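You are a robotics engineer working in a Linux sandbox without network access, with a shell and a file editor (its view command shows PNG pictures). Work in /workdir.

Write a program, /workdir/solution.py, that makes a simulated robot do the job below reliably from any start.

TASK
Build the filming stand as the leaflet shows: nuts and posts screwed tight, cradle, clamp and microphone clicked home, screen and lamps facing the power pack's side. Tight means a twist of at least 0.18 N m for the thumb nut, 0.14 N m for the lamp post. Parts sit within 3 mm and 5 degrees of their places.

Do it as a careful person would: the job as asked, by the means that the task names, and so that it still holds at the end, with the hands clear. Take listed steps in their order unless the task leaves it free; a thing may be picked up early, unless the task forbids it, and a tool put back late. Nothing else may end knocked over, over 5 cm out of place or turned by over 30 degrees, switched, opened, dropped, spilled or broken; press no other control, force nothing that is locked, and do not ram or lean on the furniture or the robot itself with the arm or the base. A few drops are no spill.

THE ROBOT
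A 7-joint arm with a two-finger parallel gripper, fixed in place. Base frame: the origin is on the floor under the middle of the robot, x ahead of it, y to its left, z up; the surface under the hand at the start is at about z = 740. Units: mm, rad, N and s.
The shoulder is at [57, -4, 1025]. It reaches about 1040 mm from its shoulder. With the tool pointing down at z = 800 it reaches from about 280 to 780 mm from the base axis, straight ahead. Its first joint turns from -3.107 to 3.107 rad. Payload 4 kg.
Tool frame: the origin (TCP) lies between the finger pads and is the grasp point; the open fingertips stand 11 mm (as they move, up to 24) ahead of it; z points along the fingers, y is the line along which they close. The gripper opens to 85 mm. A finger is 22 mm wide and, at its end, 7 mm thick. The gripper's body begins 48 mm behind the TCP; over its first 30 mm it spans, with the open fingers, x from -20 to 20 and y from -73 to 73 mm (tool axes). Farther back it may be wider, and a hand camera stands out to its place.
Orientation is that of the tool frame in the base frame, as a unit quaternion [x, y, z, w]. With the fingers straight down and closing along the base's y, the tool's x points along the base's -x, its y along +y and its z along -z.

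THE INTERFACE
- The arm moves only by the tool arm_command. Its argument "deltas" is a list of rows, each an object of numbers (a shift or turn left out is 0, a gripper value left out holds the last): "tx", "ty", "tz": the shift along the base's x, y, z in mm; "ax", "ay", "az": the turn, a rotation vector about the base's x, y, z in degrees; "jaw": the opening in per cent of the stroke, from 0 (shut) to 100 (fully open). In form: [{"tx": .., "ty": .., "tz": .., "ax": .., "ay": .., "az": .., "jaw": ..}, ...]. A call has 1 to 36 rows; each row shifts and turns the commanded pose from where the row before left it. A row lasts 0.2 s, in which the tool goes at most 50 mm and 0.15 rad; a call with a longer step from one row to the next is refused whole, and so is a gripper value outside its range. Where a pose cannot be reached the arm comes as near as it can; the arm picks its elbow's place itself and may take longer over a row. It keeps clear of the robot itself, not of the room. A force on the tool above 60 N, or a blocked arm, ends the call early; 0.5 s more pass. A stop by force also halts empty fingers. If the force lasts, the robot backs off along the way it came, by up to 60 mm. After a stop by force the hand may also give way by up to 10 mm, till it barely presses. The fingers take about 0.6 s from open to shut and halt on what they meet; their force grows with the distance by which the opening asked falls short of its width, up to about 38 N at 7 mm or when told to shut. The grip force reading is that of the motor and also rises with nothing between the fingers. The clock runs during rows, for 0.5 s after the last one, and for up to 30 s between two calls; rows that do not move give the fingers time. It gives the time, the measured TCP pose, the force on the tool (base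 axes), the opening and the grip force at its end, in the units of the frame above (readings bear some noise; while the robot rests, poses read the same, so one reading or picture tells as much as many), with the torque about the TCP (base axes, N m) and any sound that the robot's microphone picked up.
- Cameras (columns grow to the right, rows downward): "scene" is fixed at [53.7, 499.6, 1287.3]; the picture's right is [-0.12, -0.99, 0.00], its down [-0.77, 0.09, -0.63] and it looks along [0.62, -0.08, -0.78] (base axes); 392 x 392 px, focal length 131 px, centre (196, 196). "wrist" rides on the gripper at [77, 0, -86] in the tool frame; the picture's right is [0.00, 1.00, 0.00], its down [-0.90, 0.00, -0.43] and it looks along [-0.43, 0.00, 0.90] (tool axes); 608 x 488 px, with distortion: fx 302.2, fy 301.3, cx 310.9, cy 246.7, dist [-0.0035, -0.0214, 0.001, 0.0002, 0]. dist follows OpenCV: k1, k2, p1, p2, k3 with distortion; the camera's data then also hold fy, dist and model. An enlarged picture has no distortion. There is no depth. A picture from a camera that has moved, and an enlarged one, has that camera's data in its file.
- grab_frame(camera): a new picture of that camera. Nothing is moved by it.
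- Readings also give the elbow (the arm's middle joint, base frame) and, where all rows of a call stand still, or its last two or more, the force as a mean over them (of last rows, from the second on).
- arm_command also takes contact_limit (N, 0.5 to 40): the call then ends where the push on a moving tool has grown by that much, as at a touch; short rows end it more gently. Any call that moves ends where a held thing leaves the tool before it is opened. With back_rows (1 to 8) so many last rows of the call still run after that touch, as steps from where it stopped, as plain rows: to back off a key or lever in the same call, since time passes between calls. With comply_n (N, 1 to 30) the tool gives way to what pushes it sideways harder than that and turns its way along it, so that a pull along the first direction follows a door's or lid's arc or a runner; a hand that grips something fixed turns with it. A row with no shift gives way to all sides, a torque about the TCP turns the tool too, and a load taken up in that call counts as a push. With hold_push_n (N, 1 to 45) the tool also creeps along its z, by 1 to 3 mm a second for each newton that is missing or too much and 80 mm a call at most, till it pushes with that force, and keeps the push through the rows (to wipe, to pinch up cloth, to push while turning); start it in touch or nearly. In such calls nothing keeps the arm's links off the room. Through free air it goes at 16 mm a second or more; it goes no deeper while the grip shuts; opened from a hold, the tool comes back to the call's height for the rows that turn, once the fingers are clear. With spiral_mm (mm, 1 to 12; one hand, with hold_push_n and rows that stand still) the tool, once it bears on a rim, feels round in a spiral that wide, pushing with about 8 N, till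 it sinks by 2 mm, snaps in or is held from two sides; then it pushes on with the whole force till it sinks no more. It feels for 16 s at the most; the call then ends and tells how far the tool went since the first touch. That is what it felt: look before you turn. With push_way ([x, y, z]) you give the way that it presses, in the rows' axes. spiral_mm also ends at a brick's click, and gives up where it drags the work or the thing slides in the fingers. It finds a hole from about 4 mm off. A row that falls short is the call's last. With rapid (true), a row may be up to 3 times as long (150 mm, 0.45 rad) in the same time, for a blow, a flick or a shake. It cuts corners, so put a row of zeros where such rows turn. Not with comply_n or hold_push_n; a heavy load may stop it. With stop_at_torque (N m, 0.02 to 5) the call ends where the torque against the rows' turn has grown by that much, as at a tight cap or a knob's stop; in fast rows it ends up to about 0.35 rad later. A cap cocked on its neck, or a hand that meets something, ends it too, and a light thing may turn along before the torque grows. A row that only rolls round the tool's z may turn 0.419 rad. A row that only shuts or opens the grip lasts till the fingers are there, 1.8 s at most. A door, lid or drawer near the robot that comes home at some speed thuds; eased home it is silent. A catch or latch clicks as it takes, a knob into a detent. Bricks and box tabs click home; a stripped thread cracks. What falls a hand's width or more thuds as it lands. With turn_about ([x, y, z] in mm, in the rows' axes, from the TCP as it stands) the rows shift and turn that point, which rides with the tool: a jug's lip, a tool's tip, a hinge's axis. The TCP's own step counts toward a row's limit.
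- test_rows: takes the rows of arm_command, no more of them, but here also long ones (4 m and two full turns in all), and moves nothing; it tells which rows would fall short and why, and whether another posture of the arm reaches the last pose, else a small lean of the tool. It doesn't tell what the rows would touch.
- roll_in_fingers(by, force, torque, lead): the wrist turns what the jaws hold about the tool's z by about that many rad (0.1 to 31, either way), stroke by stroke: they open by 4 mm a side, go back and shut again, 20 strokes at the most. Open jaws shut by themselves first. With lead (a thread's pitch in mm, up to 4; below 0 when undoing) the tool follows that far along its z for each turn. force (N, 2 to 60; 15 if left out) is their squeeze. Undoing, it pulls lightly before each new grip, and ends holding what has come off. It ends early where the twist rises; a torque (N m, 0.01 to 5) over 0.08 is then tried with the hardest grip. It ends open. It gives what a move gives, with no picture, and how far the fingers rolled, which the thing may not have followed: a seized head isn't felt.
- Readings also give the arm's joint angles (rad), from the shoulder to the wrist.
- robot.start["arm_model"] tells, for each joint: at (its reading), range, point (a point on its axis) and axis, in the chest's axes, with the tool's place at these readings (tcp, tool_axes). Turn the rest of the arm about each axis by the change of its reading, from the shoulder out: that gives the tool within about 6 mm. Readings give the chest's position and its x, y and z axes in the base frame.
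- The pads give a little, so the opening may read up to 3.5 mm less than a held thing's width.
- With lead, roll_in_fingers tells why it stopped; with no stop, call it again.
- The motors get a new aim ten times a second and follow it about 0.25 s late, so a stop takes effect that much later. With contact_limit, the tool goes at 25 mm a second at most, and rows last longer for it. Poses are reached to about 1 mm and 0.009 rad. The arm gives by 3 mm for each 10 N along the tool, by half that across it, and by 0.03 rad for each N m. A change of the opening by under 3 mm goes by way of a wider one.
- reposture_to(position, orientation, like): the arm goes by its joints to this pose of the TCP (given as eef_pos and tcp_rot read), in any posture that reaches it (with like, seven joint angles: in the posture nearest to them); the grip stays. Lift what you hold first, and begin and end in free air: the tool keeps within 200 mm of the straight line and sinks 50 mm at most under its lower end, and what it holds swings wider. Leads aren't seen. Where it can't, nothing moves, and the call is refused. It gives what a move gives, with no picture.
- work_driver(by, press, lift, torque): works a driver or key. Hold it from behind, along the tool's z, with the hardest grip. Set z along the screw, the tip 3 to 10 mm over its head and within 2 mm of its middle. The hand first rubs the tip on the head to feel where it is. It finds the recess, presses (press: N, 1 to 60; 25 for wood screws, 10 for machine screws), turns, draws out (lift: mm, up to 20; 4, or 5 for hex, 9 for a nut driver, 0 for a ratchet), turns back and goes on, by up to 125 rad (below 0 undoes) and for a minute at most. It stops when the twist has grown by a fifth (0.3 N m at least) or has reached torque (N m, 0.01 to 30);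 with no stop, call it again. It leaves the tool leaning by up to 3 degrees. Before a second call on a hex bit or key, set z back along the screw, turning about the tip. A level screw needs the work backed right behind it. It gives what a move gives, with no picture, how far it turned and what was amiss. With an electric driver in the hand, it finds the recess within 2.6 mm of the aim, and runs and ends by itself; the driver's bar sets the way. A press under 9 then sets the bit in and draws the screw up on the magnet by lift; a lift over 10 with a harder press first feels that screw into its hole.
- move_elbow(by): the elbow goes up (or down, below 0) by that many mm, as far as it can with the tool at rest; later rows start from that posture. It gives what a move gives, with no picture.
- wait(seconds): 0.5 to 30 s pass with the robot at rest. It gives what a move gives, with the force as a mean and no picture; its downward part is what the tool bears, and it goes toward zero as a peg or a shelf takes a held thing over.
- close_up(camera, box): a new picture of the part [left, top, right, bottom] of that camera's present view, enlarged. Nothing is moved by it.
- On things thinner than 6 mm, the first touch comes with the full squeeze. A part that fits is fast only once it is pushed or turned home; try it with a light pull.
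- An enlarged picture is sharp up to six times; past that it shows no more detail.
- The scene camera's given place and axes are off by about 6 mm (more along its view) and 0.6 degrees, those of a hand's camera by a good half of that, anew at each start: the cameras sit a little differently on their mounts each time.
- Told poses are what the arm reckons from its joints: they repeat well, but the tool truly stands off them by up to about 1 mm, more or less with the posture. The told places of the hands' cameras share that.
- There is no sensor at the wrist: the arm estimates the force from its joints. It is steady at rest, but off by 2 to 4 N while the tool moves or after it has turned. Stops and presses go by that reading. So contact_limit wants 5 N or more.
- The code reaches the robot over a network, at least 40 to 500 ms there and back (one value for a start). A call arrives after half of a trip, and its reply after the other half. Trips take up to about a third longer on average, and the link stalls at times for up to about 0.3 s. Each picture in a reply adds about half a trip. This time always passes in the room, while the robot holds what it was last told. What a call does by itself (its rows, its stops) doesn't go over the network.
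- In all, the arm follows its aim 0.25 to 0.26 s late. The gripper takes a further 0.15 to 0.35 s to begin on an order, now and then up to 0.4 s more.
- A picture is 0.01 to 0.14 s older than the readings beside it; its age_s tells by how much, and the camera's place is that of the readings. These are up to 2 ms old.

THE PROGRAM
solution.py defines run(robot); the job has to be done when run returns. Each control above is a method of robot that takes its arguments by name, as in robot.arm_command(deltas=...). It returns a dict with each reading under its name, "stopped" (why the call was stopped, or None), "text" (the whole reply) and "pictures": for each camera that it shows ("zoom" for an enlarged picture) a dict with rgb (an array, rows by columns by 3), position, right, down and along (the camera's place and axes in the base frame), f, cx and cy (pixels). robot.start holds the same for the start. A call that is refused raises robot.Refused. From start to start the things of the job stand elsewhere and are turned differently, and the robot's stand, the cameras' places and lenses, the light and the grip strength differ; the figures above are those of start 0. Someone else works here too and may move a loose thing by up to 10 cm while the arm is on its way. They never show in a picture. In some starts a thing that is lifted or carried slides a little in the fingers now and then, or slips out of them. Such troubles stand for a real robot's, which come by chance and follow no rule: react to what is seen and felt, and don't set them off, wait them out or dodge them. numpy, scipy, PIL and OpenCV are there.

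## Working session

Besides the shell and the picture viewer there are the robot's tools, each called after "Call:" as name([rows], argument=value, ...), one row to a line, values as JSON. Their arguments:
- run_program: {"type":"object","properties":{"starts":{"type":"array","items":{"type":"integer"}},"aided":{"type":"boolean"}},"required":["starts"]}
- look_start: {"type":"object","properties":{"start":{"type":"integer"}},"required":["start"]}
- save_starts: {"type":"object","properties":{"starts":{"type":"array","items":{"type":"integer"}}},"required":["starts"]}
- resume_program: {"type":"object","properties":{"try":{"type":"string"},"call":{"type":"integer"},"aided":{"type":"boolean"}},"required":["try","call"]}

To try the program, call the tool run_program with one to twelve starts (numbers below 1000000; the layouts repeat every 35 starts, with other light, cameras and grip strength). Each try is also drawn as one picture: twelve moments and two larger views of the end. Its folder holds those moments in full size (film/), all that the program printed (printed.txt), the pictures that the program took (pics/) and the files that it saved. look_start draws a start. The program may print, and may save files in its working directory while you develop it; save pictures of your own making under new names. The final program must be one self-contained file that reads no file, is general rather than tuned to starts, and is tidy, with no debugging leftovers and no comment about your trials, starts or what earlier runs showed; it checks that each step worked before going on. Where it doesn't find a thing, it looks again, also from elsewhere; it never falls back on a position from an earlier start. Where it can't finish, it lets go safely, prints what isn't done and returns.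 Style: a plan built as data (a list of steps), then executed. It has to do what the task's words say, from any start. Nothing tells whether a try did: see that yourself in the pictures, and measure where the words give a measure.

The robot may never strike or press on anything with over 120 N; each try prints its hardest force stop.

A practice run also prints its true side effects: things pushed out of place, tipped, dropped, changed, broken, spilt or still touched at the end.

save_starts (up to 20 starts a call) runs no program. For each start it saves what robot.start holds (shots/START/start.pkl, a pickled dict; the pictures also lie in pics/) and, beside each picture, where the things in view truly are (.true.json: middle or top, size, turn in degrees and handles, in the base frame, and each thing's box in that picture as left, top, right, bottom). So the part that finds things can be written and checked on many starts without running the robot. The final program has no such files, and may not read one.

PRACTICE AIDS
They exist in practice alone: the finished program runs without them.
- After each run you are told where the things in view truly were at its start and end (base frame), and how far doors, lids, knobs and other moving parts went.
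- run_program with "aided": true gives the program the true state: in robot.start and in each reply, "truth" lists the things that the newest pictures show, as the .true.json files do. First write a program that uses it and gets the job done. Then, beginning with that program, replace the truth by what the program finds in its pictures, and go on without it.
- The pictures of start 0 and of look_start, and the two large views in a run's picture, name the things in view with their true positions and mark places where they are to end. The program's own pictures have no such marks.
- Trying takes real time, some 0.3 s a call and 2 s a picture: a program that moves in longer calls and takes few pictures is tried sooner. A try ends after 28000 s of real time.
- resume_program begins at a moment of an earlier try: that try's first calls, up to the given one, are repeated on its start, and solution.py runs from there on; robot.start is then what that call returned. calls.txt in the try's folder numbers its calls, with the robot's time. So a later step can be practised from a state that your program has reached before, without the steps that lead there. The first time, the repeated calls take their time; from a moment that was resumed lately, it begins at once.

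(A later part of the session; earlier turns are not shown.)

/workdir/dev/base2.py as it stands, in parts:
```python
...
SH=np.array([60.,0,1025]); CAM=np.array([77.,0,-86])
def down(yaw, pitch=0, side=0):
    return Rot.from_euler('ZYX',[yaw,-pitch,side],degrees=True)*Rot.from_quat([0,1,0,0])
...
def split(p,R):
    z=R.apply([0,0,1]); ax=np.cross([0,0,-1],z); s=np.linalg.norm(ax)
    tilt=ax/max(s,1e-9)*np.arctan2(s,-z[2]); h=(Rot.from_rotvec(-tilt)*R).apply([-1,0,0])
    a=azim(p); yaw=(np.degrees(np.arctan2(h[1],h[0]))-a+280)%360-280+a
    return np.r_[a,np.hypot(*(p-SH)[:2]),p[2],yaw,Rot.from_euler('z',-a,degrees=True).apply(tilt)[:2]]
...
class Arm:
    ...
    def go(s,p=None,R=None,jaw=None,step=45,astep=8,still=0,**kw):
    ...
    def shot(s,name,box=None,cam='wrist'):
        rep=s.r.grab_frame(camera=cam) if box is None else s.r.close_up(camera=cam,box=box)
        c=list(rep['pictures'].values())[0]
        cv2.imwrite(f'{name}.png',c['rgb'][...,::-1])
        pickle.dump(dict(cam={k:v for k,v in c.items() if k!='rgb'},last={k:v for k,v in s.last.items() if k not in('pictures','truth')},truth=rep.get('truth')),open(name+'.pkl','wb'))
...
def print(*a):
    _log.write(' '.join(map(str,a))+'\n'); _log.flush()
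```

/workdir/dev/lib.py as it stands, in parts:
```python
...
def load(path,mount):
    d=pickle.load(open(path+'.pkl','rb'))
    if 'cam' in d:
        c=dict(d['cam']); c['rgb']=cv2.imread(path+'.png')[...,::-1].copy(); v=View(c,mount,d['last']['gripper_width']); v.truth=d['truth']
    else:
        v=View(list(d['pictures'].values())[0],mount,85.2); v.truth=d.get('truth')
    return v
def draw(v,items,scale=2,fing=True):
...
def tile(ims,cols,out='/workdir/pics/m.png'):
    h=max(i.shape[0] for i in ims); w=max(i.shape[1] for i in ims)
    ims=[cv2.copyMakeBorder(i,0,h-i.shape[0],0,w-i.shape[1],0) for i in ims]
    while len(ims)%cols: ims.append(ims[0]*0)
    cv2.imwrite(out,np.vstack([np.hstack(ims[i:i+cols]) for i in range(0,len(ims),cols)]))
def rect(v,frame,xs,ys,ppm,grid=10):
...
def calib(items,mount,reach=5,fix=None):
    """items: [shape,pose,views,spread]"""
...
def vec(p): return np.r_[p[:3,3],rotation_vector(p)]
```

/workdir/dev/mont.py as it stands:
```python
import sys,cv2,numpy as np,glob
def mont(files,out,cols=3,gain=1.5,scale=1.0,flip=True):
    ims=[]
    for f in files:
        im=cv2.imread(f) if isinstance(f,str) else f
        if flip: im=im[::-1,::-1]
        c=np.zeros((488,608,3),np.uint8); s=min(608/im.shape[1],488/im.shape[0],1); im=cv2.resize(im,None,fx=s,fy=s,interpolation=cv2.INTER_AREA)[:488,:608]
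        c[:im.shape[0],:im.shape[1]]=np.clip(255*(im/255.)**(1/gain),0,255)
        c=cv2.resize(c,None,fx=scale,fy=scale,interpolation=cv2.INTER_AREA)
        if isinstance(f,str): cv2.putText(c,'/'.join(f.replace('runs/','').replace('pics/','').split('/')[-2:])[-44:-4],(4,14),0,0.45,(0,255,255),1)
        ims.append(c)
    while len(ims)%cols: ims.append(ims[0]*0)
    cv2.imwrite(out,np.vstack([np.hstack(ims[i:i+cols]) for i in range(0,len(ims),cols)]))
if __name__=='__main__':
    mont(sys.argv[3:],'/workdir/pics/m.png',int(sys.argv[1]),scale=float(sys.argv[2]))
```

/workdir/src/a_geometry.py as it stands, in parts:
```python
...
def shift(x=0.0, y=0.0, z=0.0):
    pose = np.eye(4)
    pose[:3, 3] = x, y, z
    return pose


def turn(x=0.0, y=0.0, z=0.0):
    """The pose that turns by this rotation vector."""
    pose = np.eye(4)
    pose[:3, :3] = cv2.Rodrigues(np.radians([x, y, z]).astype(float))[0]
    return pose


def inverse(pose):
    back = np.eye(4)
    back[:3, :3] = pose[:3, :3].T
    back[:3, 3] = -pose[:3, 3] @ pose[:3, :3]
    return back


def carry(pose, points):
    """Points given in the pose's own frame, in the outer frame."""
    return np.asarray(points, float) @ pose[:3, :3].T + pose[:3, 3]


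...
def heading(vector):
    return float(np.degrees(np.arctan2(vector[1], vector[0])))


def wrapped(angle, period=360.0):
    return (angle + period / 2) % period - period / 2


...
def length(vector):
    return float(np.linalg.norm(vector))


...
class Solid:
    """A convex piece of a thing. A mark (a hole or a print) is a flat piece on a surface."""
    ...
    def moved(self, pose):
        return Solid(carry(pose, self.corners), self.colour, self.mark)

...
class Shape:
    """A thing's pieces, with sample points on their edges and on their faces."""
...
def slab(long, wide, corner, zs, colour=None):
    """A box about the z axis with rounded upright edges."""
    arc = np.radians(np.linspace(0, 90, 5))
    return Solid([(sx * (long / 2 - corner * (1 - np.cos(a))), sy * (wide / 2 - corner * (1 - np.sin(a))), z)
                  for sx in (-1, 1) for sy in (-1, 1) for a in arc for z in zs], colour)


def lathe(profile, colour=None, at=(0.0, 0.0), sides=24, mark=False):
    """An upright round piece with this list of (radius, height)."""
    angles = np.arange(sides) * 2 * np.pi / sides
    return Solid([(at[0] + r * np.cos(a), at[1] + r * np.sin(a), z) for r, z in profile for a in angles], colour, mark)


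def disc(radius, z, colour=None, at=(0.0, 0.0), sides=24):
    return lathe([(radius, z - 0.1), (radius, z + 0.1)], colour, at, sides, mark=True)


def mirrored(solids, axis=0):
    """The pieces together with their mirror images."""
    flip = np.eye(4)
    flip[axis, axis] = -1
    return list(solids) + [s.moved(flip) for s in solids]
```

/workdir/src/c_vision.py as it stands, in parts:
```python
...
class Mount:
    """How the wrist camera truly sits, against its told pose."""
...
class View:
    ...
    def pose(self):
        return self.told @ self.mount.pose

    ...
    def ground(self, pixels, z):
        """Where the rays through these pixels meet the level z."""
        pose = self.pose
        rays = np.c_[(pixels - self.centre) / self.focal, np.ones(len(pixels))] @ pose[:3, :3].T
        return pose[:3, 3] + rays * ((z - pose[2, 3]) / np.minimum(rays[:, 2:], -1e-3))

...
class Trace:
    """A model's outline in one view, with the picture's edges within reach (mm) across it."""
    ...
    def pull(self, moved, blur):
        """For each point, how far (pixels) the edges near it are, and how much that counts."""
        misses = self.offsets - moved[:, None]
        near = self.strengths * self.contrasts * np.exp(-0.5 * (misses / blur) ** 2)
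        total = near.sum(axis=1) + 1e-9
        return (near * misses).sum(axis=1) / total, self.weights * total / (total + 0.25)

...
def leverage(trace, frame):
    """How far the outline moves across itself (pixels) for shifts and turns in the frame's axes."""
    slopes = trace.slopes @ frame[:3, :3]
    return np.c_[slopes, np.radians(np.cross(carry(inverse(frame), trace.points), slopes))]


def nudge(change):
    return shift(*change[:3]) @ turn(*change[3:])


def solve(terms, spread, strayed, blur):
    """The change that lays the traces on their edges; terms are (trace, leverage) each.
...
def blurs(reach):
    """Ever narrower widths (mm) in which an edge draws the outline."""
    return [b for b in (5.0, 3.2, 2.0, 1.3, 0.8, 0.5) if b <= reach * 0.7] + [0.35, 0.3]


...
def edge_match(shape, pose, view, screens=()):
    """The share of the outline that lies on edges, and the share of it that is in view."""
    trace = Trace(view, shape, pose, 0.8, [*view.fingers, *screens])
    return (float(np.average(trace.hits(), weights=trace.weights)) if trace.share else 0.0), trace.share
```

View /workdir/pics/m.png

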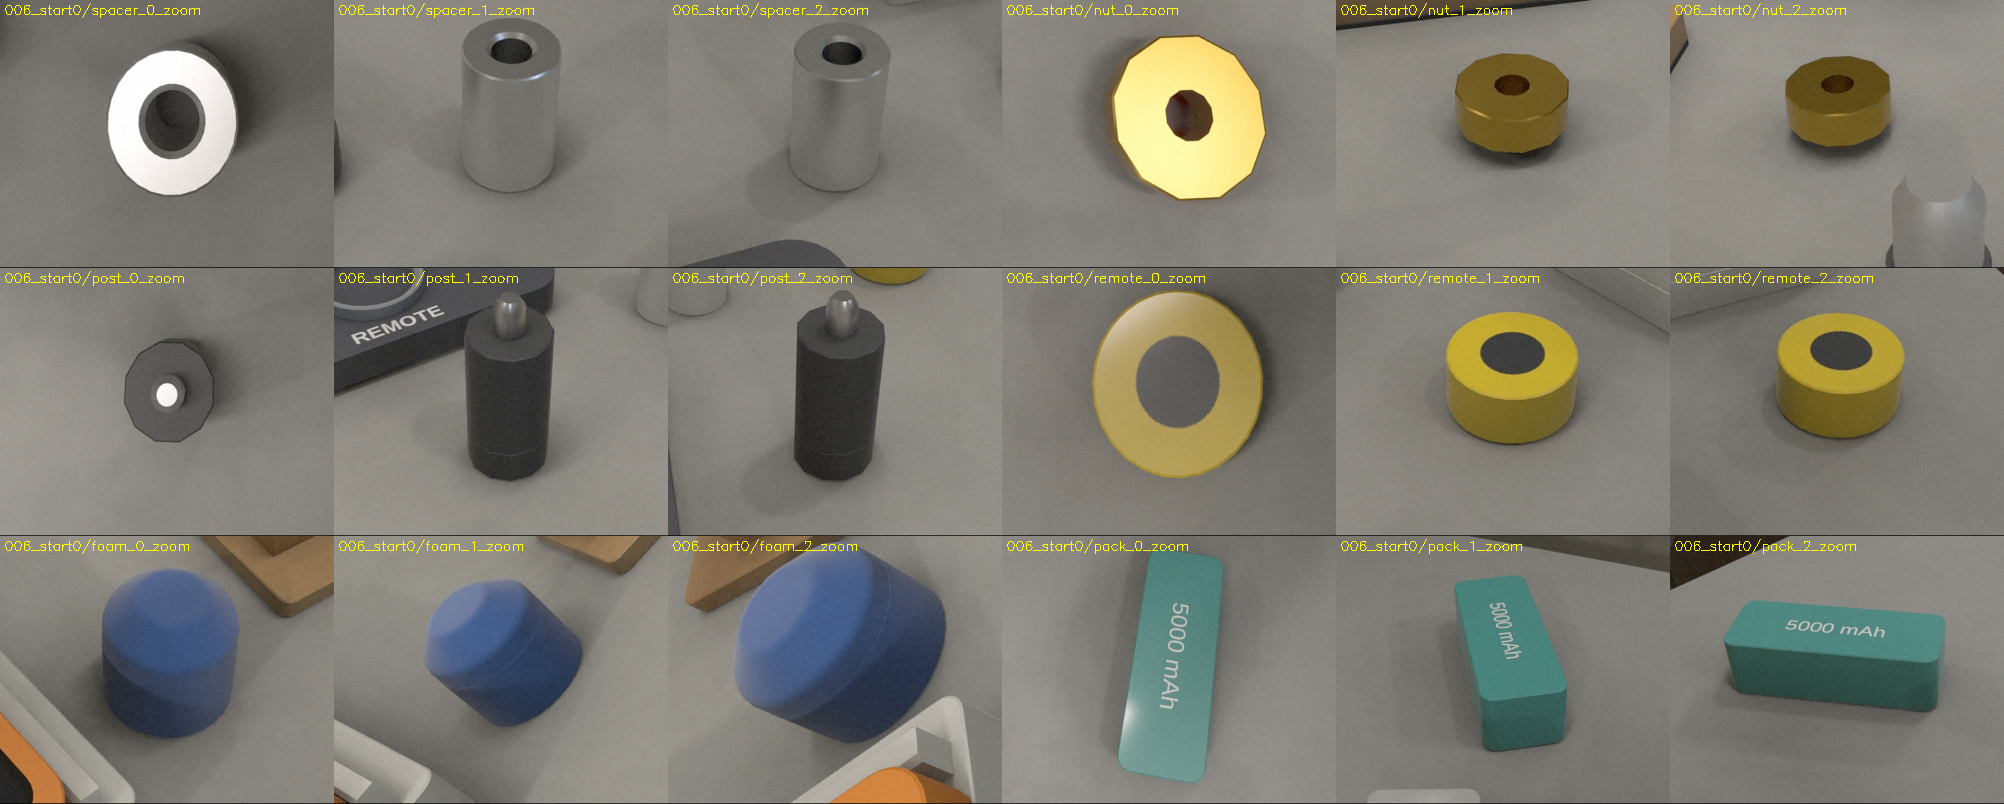

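```bash
cd /workdir && cat > dev/par.py <<'E'
exec(open('/workdir/dev/lib.py').read())
from scipy.spatial import cKDTree
import inspect
def ring_(ri,ro,z0,z1,at,n=16):
    out=[]
    for k in range(n):
        a=np.array([k,k+1])*2*np.pi/n
        out.append(Solid([(at[0]+r*np.cos(t),at[1]+r*np.sin(t),z) for r in (ri,ro) for t in a for z in (z0,z1)]))
    return out
def foot(L=230,W=130,c=12,h=12,rx=94,ry=28,rr=3.9,rh=71,px=-30,py=-36,pa=44,pb=19,pg=15,pt=2.5,ph=18,qx=55,qy=-36,qr=18.5,qi=16.5,qh=17):
    br=[s.moved(shift(px,py)) for s in mirrored(mirrored([box((pg,pa),(pb-pt,pb),(h,ph))],1)+[box((pa-pt,pa),(-pb,pb),(h,ph))])]
    return Shape([slab(L,W,c,(0,h))]+mirrored([lathe([(rr,h),(rr,rh-1),(rr-1,rh)],at=(rx,ry))])+br+[lathe([(qr,h),(qr,qh)],at=(qx,qy)),disc(qi,qh,at=(qx,qy))],2.5)
def bar(L=326,W=30,c=8,h=8,sx=150,sr=3.5,sh=17,ox=94,orr=5,ix=40,ir=4.5):
    return Shape([slab(L,W,c,(0,h))]+mirrored([lathe([(sr,h),(sr,sh-1),(sr-1,sh)],at=(sx,0)),disc(orr,h,at=(ox,0)),disc(ir,h,at=(ix,0))]),3)
def lamp(L=54,W=24,c=3.5,h=48,xo=28,xi=25.7,y1=17,y2=21,y3=18.5,xf=21,xf2=27,rh=44,sh=3):
    return Shape([slab(L,W,c,(0,h)),box((-xo,xo),(-y2,-W/2),(0,sh))]+mirrored([box((xi,xo),(-y1,-W/2),(sh,rh)),box((xf,xf2),(-y2,-y3),(sh,rh))]),1.5)
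def spacer(r=11,h=35,ri=5.5): return Shape([lathe([(r,0),(r,h)]),disc(ri,h)],1.5)
def nut(r=14,h=15,h0=5,ri=4,rb=9): return Shape([lathe([(r,h0),(r,h)],sides=12),lathe([(rb,0),(rb,h0)],sides=12),disc(ri,h,sides=12)],1.5)
def post(r=11.5,h=45,rp=4,h1=53,h2=55.6,rt=2.4): return Shape([lathe([(r,0),(r,h)],sides=12),lathe([(rp,h),(rp,h1),(rt,h2)])],1.5)
def remote(r=15,h=14.6,ri=7.5): return Shape([lathe([(r,0),(r,h)]),disc(ri,h)],1.5)
def foam(r=15,h1=24,h=31,rt=8): return Shape([lathe([(r,0),(r,h1),(rt,h)])],1.5)
def pack(L=80,W=30,c=5,h=24): return Shape([slab(L,W,c,(0,h))],2)
def clamp(L=50,W=16,c=2.5,h0=9,h1=14,r=8,h=23,ri=5.5,L2=49,W2=17,Wi=9):
    return Shape([slab(L,W,c,(h0,h1)),lathe([(r,h1),(r,h)]),disc(ri,h)]+mirrored([box((-L2/2,L2/2),(Wi/2,W2/2),(0,h0))],1),1.5)
def mic(R=20,H=14,r=9.5,h1=36,r2=7.7,h2=50,h3=54,r3=5):
    return Shape([lathe([(R,0),(R,H)]),lathe([(r,H),(r,h1)]),lathe([(r2,h1),(r2,h2),(r3,h3)])],1.5)
def cradle(BL=176,BW=48,BH=12,bc=5,L=138,W=22,c=4,h=17,xo=66,xi=62,x0=54,yo=8.5,yi=5,H=57):
    return Shape([slab(BL,BW,bc,(0,BH)),slab(L,W,c,(BH,h))]+mirrored([box((xi,xo),(-yo,yo),(h,H))]+mirrored([box((x0,xo),(yi,yo),(h,H))],1)),2)
def phone(BL=150,BW=50,BH=6,bc=4,SL=134,SW=18,SH=20,L=122,T=8,H=57,c=8,dx=0,dy=0,lean=0):
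    return Shape([slab(BL,BW,bc,(0,BH)),box((-SL/2,SL/2),(-SW/2,SW/2),(BH,SH)),slab(L,H,c,(-T/2,T/2)).moved(shift(dx,dy,6)@turn(x=lean)@shift(z=H/2)@turn(x=90))],2)
def filt(BL=160,BW=50,BH=6,bc=4,SL=62,SW=13,SH=20,sx=42,L=50,T=2.2,H=42,TL=22,TH=58,dx=0,dy=0,lean=0,dx2=0,dy2=0,lean2=0):
    f=[box((-L/2,L/2),(-T/2,T/2),(0,H)),box((-TL/2,TL/2),(-T/2,T/2),(H-1,TH))]
    return Shape([slab(BL,BW,bc,(0,BH))]+mirrored([box((sx-SL/2,sx+SL/2),(-SW/2,SW/2),(BH,SH))])+[s.moved(shift(-42+dx,dy,6)@turn(x=lean)) for s in f]+[s.moved(shift(42+dx2,dy2,6)@turn(x=lean2)) for s in f],2)
def pfit(fn,pose,views,spread=(3,3,0,0,0,3),reach=3,ps=1.0,init={},fixed=()):
    P={k:float(v.default) for k,v in inspect.signature(fn).parameters.items()}; P.update(init); names=[k for k in P if k not in fixed]
    sp=np.r_[spread,[ps]*len(names)]; strayed=np.zeros(len(sp))
    for blur in blurs(reach)+[.2,.15]:
        sh=fn(**P); per=[fn(**{**P,k:P[k]+1e-3}) for k in names]; trees=[cKDTree(s.points) for s in per]
        terms=[]
        for v in views:
            t=Trace(v,sh,pose,3*blur,v.fingers)
            if not t.share: continue
            loc=carry(inverse(pose),t.points); cols=[]
            for s,tr in zip(per,trees):
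                d,i=tr.query(loc); D=(s.points[i]-loc)/1e-3; D[d>5e-3]=0
                cols.append(((D@pose[:3,:3].T)*t.slopes).sum(1))
            terms.append((t,np.c_[leverage(t,pose),np.array(cols).T]))
        ch=solve(terms*3,sp,strayed,blur); strayed+=ch; pose=pose@nudge(ch[:6])
        for k,c in zip(names,ch[6:]): P[k]+=c
    return fn(**P),pose,{k:round(float(v),2) for k,v in P.items()}
E
cat > dev/t2.py <<'E'
exec(open('/workdir/dev/par.py').read())
m=Mount()
def V(n): return [load(f'runs/006_start0/{n}_{i}',m) for i in range(3)]
S=[load(f'runs/007_start0/{n}',m) for n in 'c0 c1 c2 s1 s2 s5 s6'.split()]
c=S[0]; print(c.ground(np.array([[304,244.]]),752))
best=None
for x in range(400,470,8):
  for y in range(300,380,8):
    p=shift(x,y,740)@turn(z=-45); t=Trace(c,FOOT,p,8,c.fingers); s=t.pull(np.zeros(len(t.points)),4*t.scale)[1].mean()
    if best is None or s>best[0]: best=(s,p)
it=[[FOOT,best[1],S,[5,5,0,0,0,3]]]; calib(it,m,8); print(vec(it[0][1]),vec(m.pose))
fp=it[0][1]
things=dict(lamp=(lamp,542+1.9,85+4.6,740,-22),lampb=(lamp,458-3.5,65+3.6,740,44),spacer=(spacer,457,166,740,136),nut=(nut,259,450,740,-47),post=(post,377,203,740,-102),remote=(remote,412,108,740,0),foam=(foam,196,714,740,0),pack=(pack,658,24,740,169),clamp=(clamp,259,280,740,34),mic=(mic,175,481,740,0),cradle=(cradle,277,546,740,-45),phone=(phone,285,644,740,-51),filter=(filt,696,149,740,-28),bar=(bar,524,435,751,-41))
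items=[[foot(),fp,S+V('foot'),[3,3,0,0,0,2]]]+[[t[0](),shift(*t[1:4])@turn(z=t[4]),V(n),[1,1,0,0,0,1]] for n,t in things.items()]
fns=[foot]+[t[0] for t in things.values()]; names=['foot']+list(things)
calib(items,m,3); print(vec(m.pose))
PP={n:{} for n in names}
for rnd in range(2):
  for n,fn,i in zip(names,fns,items):
    i[0],i[1],PP[n]=pfit(fn,i[1],i[2],reach=3 if rnd==0 else 1,init=PP[n])
    if rnd: print(n,vec(i[1])[[0,1,2,5]],PP[n],[round(edge_match(i[0],i[1],v)[0],2) for v in i[2]])
  calib(items,m,1); print(vec(m.pose))
pickle.dump((m.pose,{n:(i[1],PP[n]) for n,i in zip(names,items)}),open('dev/fit0.pkl','wb'))
E
time python3 dev/t2.py
```

```text
[[437.55 346.57 752.  ]]
[412.99 325.63 740.    -0.    -0.   -45.02] [-0.11 -5.5   5.03  0.1   0.3  -0.31]
[ 0.09 -3.39  4.29  0.43  0.26 -0.31]
[ 0.29 -3.77  4.52  0.34  0.21 -0.35]
foot [412.96 325.66 740.   -45.  ] {'L': 229.13, 'W': 129.29, 'c': 11.75, 'h': 13.63, 'rx': 93.72, 'ry': 27.72, 'rr': 3.79, 'rh': 70.99, 'px': -29.69, 'py': -35.39, 'pa': 43.6, 'pb': 17.77, 'pg': 14.71, 'pt': 0.08, 'ph': 19.16, 'qx': 54.19, 'qy': -34.9, 'qr': 16.64, 'qi': 16.6, 'qh': 16.52} [0.81, 0.84, 0.87, 0.71, 0.79, 0.84, 0.82, 0.81, 0.7, 0.76]
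lamp [544.58  87.02 740.   -22.06] {'L': 55.73, 'W': 26.01, 'c': 2.89, 'h': 47.97, 'xo': 26.76, 'xi': 27.86, 'y1': 19.07, 'y2': 19.54, 'y3': 19.14, 'xf': 21.44, 'xf2': 27.78, 'rh': 42.75, 'sh': 1.26} [0.75, 0.65, 0.79]
lampb [457.08  65.48 740.    43.81] {'L': 56.04, 'W': 26.03, 'c': 3.2, 'h': 47.59, 'xo': 26.68, 'xi': 26.54, 'y1': 15.49, 'y2': 20.73, 'y3': 16.82, 'xf': 22.23, 'xf2': 26.06, 'rh': 41.16, 'sh': 1.01} [0.74, 0.79, 0.75]
spacer [458.73 164.13 740.   138.03] {'r': 10.89, 'h': 34.63, 'ri': 4.5} [0.9, 0.76, 0.71]
nut [260.73 448.47 740.   -45.75] {'r': 13.78, 'h': 14.78, 'h0': 5.1, 'ri': 4.27, 'rb': 12.29} [0.9, 0.86, 0.87]
post [ 378.79  201.6   740.   -102.32] {'r': 11.41, 'h': 44.32, 'rp': 3.99, 'h1': 52.69, 'h2': 55.19, 'rt': 2.43} [0.92, 0.86, 0.91]
remote [413.5  106.1  740.     1.12] {'r': 14.79, 'h': 14.97, 'ri': 7.23} [0.88, 0.86, 0.87]
foam [198.01 713.14 740.     9.93] {'r': 14.83, 'h1': 23.79, 'h': 31.33, 'rt': 7.7} [0.56, 0.68, 0.48]
pack [658.87  22.43 740.   168.79] {'L': 79.49, 'W': 29.63, 'c': 4.85, 'h': 23.74} [0.93, 0.78, 0.9]
clamp [261.06 278.78 740.    33.83] {'L': 49.49, 'W': 17.37, 'c': 1.99, 'h0': 12.41, 'h1': 12.48, 'r': 7.63, 'h': 22.91, 'ri': 5.5, 'L2': 47.2, 'W2': 17.36, 'Wi': 9.98} [0.88, 0.88, 0.86]
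mic [176.37 479.66 740.     0.27] {'R': 19.84, 'H': 13.76, 'r': 9.35, 'h1': 35.96, 'r2': 7.96, 'h2': 50.06, 'h3': 54.06, 'r3': 5.53} [0.83, 0.87, 0.88]
cradle [278.45 544.73 740.   -45.04] {'BL': 174.05, 'BW': 49.47, 'BH': 12.26, 'bc': 3.86, 'L': 137.78, 'W': 21.82, 'c': 4.04, 'h': 17.14, 'xo': 65.1, 'xi': 65.14, 'x0': 54.66, 'yo': 8.6, 'yi': 8.61, 'H': 57.18} [0.74, 0.66, 0.7]
phone [286.59 642.75 740.   -51.32] {'BL': 149.08, 'BW': 49.78, 'BH': 6.13, 'bc': 2.91, 'SL': 133.94, 'SW': 20.3, 'SH': 20.17, 'L': 119.26, 'T': 7.96, 'H': 56.46, 'c': 5.93, 'dx': -0.05, 'dy': -0.19, 'lean': 0.42} [0.84, 0.77, 0.89]
filter [696.91 147.21 740.   -28.34] {'BL': 159.06, 'BW': 49.52, 'BH': 5.91, 'bc': 3.07, 'SL': 62.19, 'SW': 5.67, 'SH': 15.17, 'sx': 41.79, 'L': 48.98, 'T': 2.23, 'H': 42.98, 'TL': 21.22, 'TH': 58.4, 'dx': 0.08, 'dy': -0.42, 'lean': -0.43, 'dx2': -0.24, 'dy2': -0.12, 'lean2': -0.08} [0.79, 0.69, 0.74]
bar [525.44 433.34 751.   -41.15] {'L': 324.16, 'W': 29.82, 'c': 8.37, 'h': 7.63, 'sx': 147.41, 'sr': 2.76, 'sh': 17.37, 'ox': 93.57, 'orr': 4.42, 'ix': 39.78, 'ir': 4.1} [0.9, 0.9, 0.8]
[ 0.39 -3.86  4.63  0.32  0.19 -0.36]
real	1m22.530s
user	1m25.345s
sys	0m0.457s
```

```bash
cd /workdir && cat > dev/t3.py <<'E'
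exec(open('/workdir/dev/par.py').read())
m=Mount(); m.pose,F=pickle.load(open('dev/fit0.pkl','rb'))
def V(n): return [load(f'runs/006_start0/{n}_{i}',m) for i in range(3)]
ims=[]
p=F['lamp'][0]; v=V('lamp')
ims+=[rect(v[0],p@shift(z=42),(-32,32),(-26,16),10,5), rect(v[1],p@shift(x=-28)@turn(z=-90)@turn(x=90),(-32,32),(-4,52),8,5)]
p=F['lampb'][0]; v=V('lampb')
ims+=[rect(v[0],p@shift(z=42),(-32,32),(-26,16),10,5)]
p=F['cradle'][0]; v=V('cradle')
ims+=[rect(v[0],p@shift(z=57),(-80,-16),(-21,21),10,5),rect(v[0],p@shift(z=57),(16,80),(-21,21),10,5),rect(v[2],p@shift(x=55)@turn(z=-90)@turn(x=90),(-32,32),(8,64),8,5)]
p=F['clamp'][0]; v=V('clamp')
ims+=[rect(v[1],p@shift(x=-24)@turn(z=-90)@turn(x=90),(-16,16),(-4,18),20,2)]
p=F['foot'][0]; v=V('foot')
ims+=[rect(v[0],p@shift(z=18),(-25,80),(-70,0),6,10),rect(v[1],p@shift(y=28)@turn(x=90),(-125,-60),(5,80),6,10)]
tile(ims,3)
E
python3 dev/t3.py
```

```text
(no output)
```

View /workdir/pics/m.png

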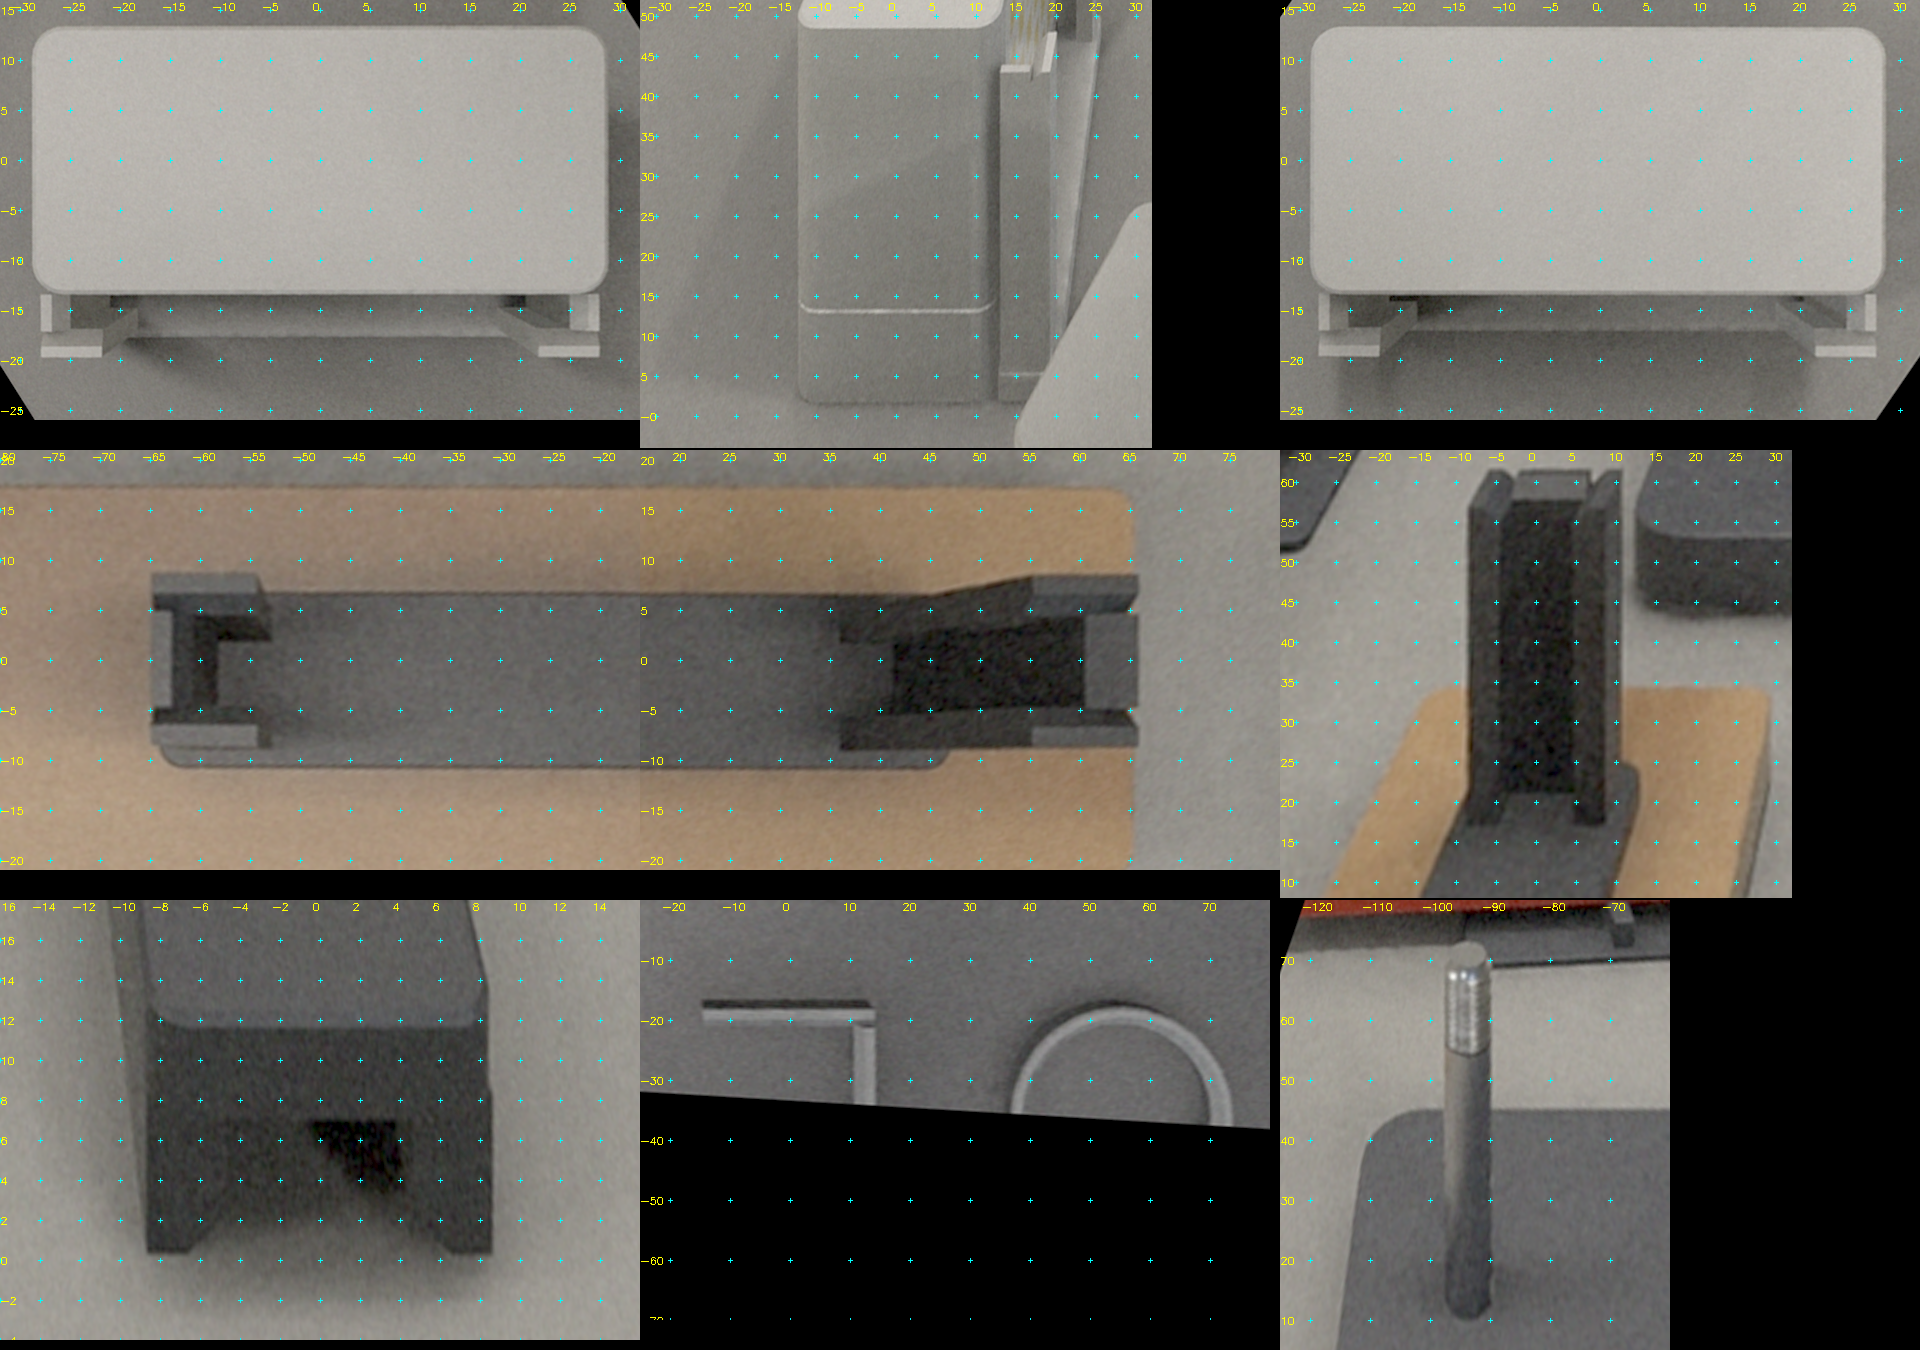

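```bash
cd /workdir && cat > dev/t4.py <<'E'
exec(open('/workdir/dev/lib.py').read())
def truth(s):
    T={}
    for f in glob.glob(f'/workdir/shots/{s%35}/pics/*.true.json'):
        for t in json.load(open(f))['things']: T[(t['name'],tuple(t.get('centre',t.get('top'))))]=t
    return list(T.values())
for s in range(35):
    out=[]
    for t in truth(s):
        if t['name'] in('filming phone','warm filter','phone cradle'):
            c=np.array(t['centre']); P=shift(c[0],c[1],t['foot_top_z'][1])@turn(z=t['yaw'])
            r=np.hypot(c[0]-60,c[1])
            if r<715: continue
            best=None
            for side in sorted(np.arange(-30,31),key=abs):
              for lean in sorted(np.arange(-45,46,5),key=abs):
                for dx in ([0,-25,25] if 'filming' in t['name'] else [0]):
                    w=carry(P@shift(dx,0,-12 if 'cradle' not in t['name'] else -38)@turn(x=side)@turn(y=lean),[0,0,326])
                    if length(w-[60,0,1025])<730 and best is None: best=(int(side),int(lean),dx)
              if best: break
            out.append((t['name'][:7],int(r),int(wrapped(t['yaw']+90-heading(c-[60,0,0]),180)),best))
    if out: print(s,out)
E
python3 dev/t4.py; python3 - <<'E'
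import pickle
for s in (0,3):
  st=pickle.load(open(f'/workdir/shots/{s}/start.pkl','rb')); print(st['arm_model'], st['chest position'], st['chest axes'])
E
```

```text
1 [('warm fi', 775, 0, (10, 0, 0)), ('warm fi', 782, 6, (10, -5, 0)), ('filming', 773, -32, (0, 15, 25))]
2 [('warm fi', 740, 10, (1, -15, 0)), ('warm fi', 760, 16, (0, -40, 0)), ('filming', 736, -14, (0, 10, 0))]
3 [('filming', 825, -29, (2, 45, 25)), ('phone c', 735, -31, (0, 5, 0))]
4 [('warm fi', 765, 42, (0, -15, 0)), ('warm fi', 824, 46, (0, -30, 0)), ('filming', 745, 10, (2, -10, -25))]
8 [('filming', 723, -15, (0, 0, 0))]
9 [('warm fi', 768, 7, (7, -10, 0)), ('warm fi', 783, 13, (7, -25, 0)), ('filming', 725, -27, (0, 0, 25))]
12 [('warm fi', 721, 20, (0, 0, 0)), ('warm fi', 755, 26, (0, -15, 0))]
13 [('filming', 735, -18, (0, 5, 25))]
14 [('filming', 773, -28, (0, 20, 25))]
15 [('warm fi', 731, 33, (0, -5, 0)), ('filming', 753, -34, (0, 10, 0))]
16 [('filming', 805, -49, (0, 15, 25))]
17 [('warm fi', 716, 21, (0, 0, 0))]
20 [('filming', 740, 5, (2, -15, 0))]
21 [('filming', 784, -35, (0, 20, 0)), ('phone c', 726, -56, (0, 0, 0))]
22 [('filming', 733, -20, (0, 5, 0))]
23 [('filming', 732, -20, (0, 0, 25))]
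24 [('warm fi', 792, 59, (0, -15, 0))]
25 [('warm fi', 842, -16, (17, 25, 0)), ('warm fi', 822, -11, (16, 10, 0)), ('filming', 814, -25, (4, 40, 25))]
27 [('filming', 720, -40, (0, 0, 0))]
28 [('warm fi', 720, 7, (0, 0, 0)), ('warm fi', 735, 13, (0, -10, 0)), ('filming', 800, -40, (0, 20, 25))]
29 [('warm fi', 716, 28, (0, 0, 0))]
30 [('filming', 741, -44, (0, 5, 0))]
31 [('warm fi', 752, 16, (0, -25, 0)), ('warm fi', 781, 22, (0, -40, 0)), ('filming', 795, -24, (0, 45, 25))]
32 [('warm fi', 744, 35, (0, -10, 0)), ('warm fi', 794, 40, (0, -25, 0))]
34 [('filming', 793, -26, (0, 35, 25)), ('phone c', 720, -31, (0, 0, 0))]
{'at': [-0.66567, 0.41609, -1.34286, 1.52856, 0.40736, 1.51948, 2.46179], 'range': [[-3.05433, 3.05433], [-2.19911, 2.19911], [-3.05433, 3.05433], [0.03491, 2.53073], [-3.05433, 3.05433], [-2.04204, 2.04204], [-3.05433, 3.05433]], 'point': [[60.0, 0.0, -128.4], [56.7, -4.2, 0.0], [119.6, -61.8, 192.4], [182.9, -109.6, 387.4], [341.3, 25.8, 378.9], [423.5, 92.4, 373.4], [423.4, 92.1, 205.9]], 'axis': [[0.0, 0.0, 1.0], [0.6176, 0.7865, 0.0], [-0.3179, 0.2496, -0.9147], [-0.5613, 0.728, 0.3937], [-0.7769, -0.6274, 0.0526], [-0.6284, 0.7779, -0.002], [-0.0003, 0.0024, 1.0]], 'slides': [False, False, False, False, False, False, False], 'tcp': [423.4, 91.8, 63.9], 'tool_axes': [[-1.0, 0.0004, -0.0003], [0.0004, 1.0, -0.0024], [0.0003, -0.0024, -1.0]]} [-0.1, 0.0, 1025.0] [[1.0, 0.0004, 0.0], [-0.0004, 1.0, 0.0], [0.0, 0.0, 1.0]]
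{'at': [1.6448, 0.4105, -0.22864, 1.39015, 0.09407, 1.35333, 1.26659], 'range': [[-3.05433, 3.05433], [-2.19911, 2.19911], [-3.05433, 3.05433], [0.03491, 2.53073], [-3.05433, 3.05433], [-2.04204, 2.04204], [-3.05433, 3.05433]], 'point': [[60.0, 0.0, -128.4], [65.4, 0.4, 0.0], [65.5, 84.6, 192.9], [53.2, 166.5, 386.4], [-13.9, 358.8, 341.6], [-45.1, 457.4, 318.6], [-44.9, 457.1, 151.1]], 'axis': [[0.0, 0.0, 1.0], [-0.9973, -0.074, 0.0], [0.0295, -0.3979, -0.9169], [-0.9559, -0.2794, 0.0904], [0.2927, -0.9311, 0.2176], [-0.9539, -0.3001, -0.0012], [-0.0017, 0.0015, 1.0]], 'slides': [False, False, False, False, False, False, False], 'tcp': [-44.7, 456.9, 9.1], 'tool_axes': [[-1.0, -0.0007, -0.0017], [-0.0007, 1.0, -0.0015], [0.0017, -0.0015, -1.0]]} [-0.1, 0.0, 1024.7] [[1.0, 0.0004, 0.0], [-0.0004, 1.0, 0.0], [0.0, 0.0, 1.0]]
```

```bash
cd /workdir && cp dev/base2.py solution.py && cat >> solution.py <<'E'
def run(robot):
    a=Arm(robot)
    c=robot.start['pictures']['scene']
    def sc(name):
        d=a.p+[0,0,60]-np.array(c['position']); z=d@c['along']; u=c['cx']+c['f']*(d@c['right'])/z; v=c['cy']+c['f']*(d@c['down'])/z
        w=48; v=max(v,w)
        a.shot(name,[int(u-w),int(v-w),int(u+w),int(v+w)],'scene')
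    P=[400,420,1080]
    a.go([423,92,1130]); a.go([400,420,1130],down(-13)); a.go(P); sc('h0')
    a.go(jaw=50,still=5); sc('h1')
    a.go(jaw=12,still=5); sc('h2')
    a.go(P,down(-103),jaw=50); sc('h3')
    a.go(P,down(-193)); sc('h4')
    a.go([560,250,1050],down(-20),jaw=100); a.go([560,250,860])
    for j in (100,50,25,0):
        a.go(jaw=j,still=5); a.shot(f'g{j}',[130,200,492,488])
E
```

```text
(no output)
```

Call:
run_program(starts=[0])

```text
start 0: the program ran to its end; ended at 35 s after 22 calls; force stops 0; side effects: none; picture: runs/009_start0/film.png
truly, at the start (base frame, mm): cross bar middle [524.0, 435.0, 759.0], turned -41.0 degrees; spacer tube middle [457.0, 166.0, 757.0], turned 136.0 degrees; video lamp middle [542.0, 85.0, 764.0], turned -22.0 degrees; warm filter middle [659.0, 169.0, 775.0], turned -28.0 degrees; spacer tube middle [82.0, 452.0, 757.0], turned -16.0 degrees; video lamp middle [458.0, 65.0, 764.0], turned 44.0 degrees; warm filter middle [733.0, 129.0, 775.0], turned -28.0 degrees; filming phone middle [285.0, 644.0, 774.0], turned -51.0 degrees; foam windscreen middle [196.0, 714.0, 755.0], turned -131.0 degrees; power pack middle [658.0, 24.0, 752.0], turned 169.0 degrees; shutter remote middle [412.0, 108.0, 747.0], turned -109.0 degrees; thumb nut middle [259.0, 450.0, 747.0], turned -47.0 degrees; lamp post middle [377.0, 203.0, 768.0], turned -102.0 degrees; thumb nut middle [89.0, 516.0, 747.0], turned -115.0 degrees; lamp post middle [820.0, 267.0, 768.0], turned -135.0 degrees; phone cradle middle [277.0, 546.0, 771.0], turned -45.0 degrees
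truly, at the end (base frame, mm): cross bar middle [524.0, 435.0, 759.0], turned -41.0 degrees; spacer tube middle [457.0, 166.0, 757.0], turned 136.0 degrees; video lamp middle [542.0, 85.0, 764.0], turned -22.0 degrees; warm filter middle [659.0, 169.0, 775.0], turned -28.0 degrees; spacer tube middle [82.0, 452.0, 757.0], turned -16.0 degrees; video lamp middle [458.0, 65.0, 764.0], turned 44.0 degrees; filming phone middle [285.0, 644.0, 774.0], turned -51.0 degrees; foam windscreen middle [196.0, 714.0, 755.0], turned -131.0 degrees; power pack middle [658.0, 24.0, 752.0], turned 169.0 degrees; shutter remote middle [412.0, 108.0, 747.0], turned -109.0 degrees; thumb nut middle [259.0, 450.0, 747.0], turned -47.0 degrees; lamp post middle [377.0, 203.0, 768.0], turned -102.0 degrees; thumb nut middle [89.0, 516.0, 747.0], turned -115.0 degrees; phone cradle middle [277.0, 546.0, 771.0], turned -45.0 degrees; top clamp middle [259.0, 280.0, 751.0], turned 34.0 degrees; microphone middle [175.0, 481.0, 769.0], turned -74.0 degrees
```

```bash
cd /workdir && cat > dev/t5.py <<'E'
exec(open('/workdir/dev/par.py').read())
m=Mount(); ims=[]
for i in range(5):
    p=f'runs/009_start0/h{i}'; v=load(p,m); d=pickle.load(open(p+'.pkl','rb'))['last']
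    T=shift(*d['eef_pos']); T[:3,:3]=Rotation.from_quat(d['tcp_rot']).as_matrix()
    fr=T@(turn(z=90) if i!=3 else np.eye(4))@turn(x=-90)
    ims.append(rect(v,fr,(-120,120),(-40,200),2.6,20))
tile(ims,3,'pics/m1.png')
m.pose,F=pickle.load(open('dev/fit0.pkl','rb'))
ims=[]
for j in (100,50,25,0):
    v=load(f'runs/009_start0/g{j}',m); ims.append(draw(v,v.fingers,1.5,False))
tile(ims,2)
E
python3 dev/t5.py
```

```text
(no output)
```

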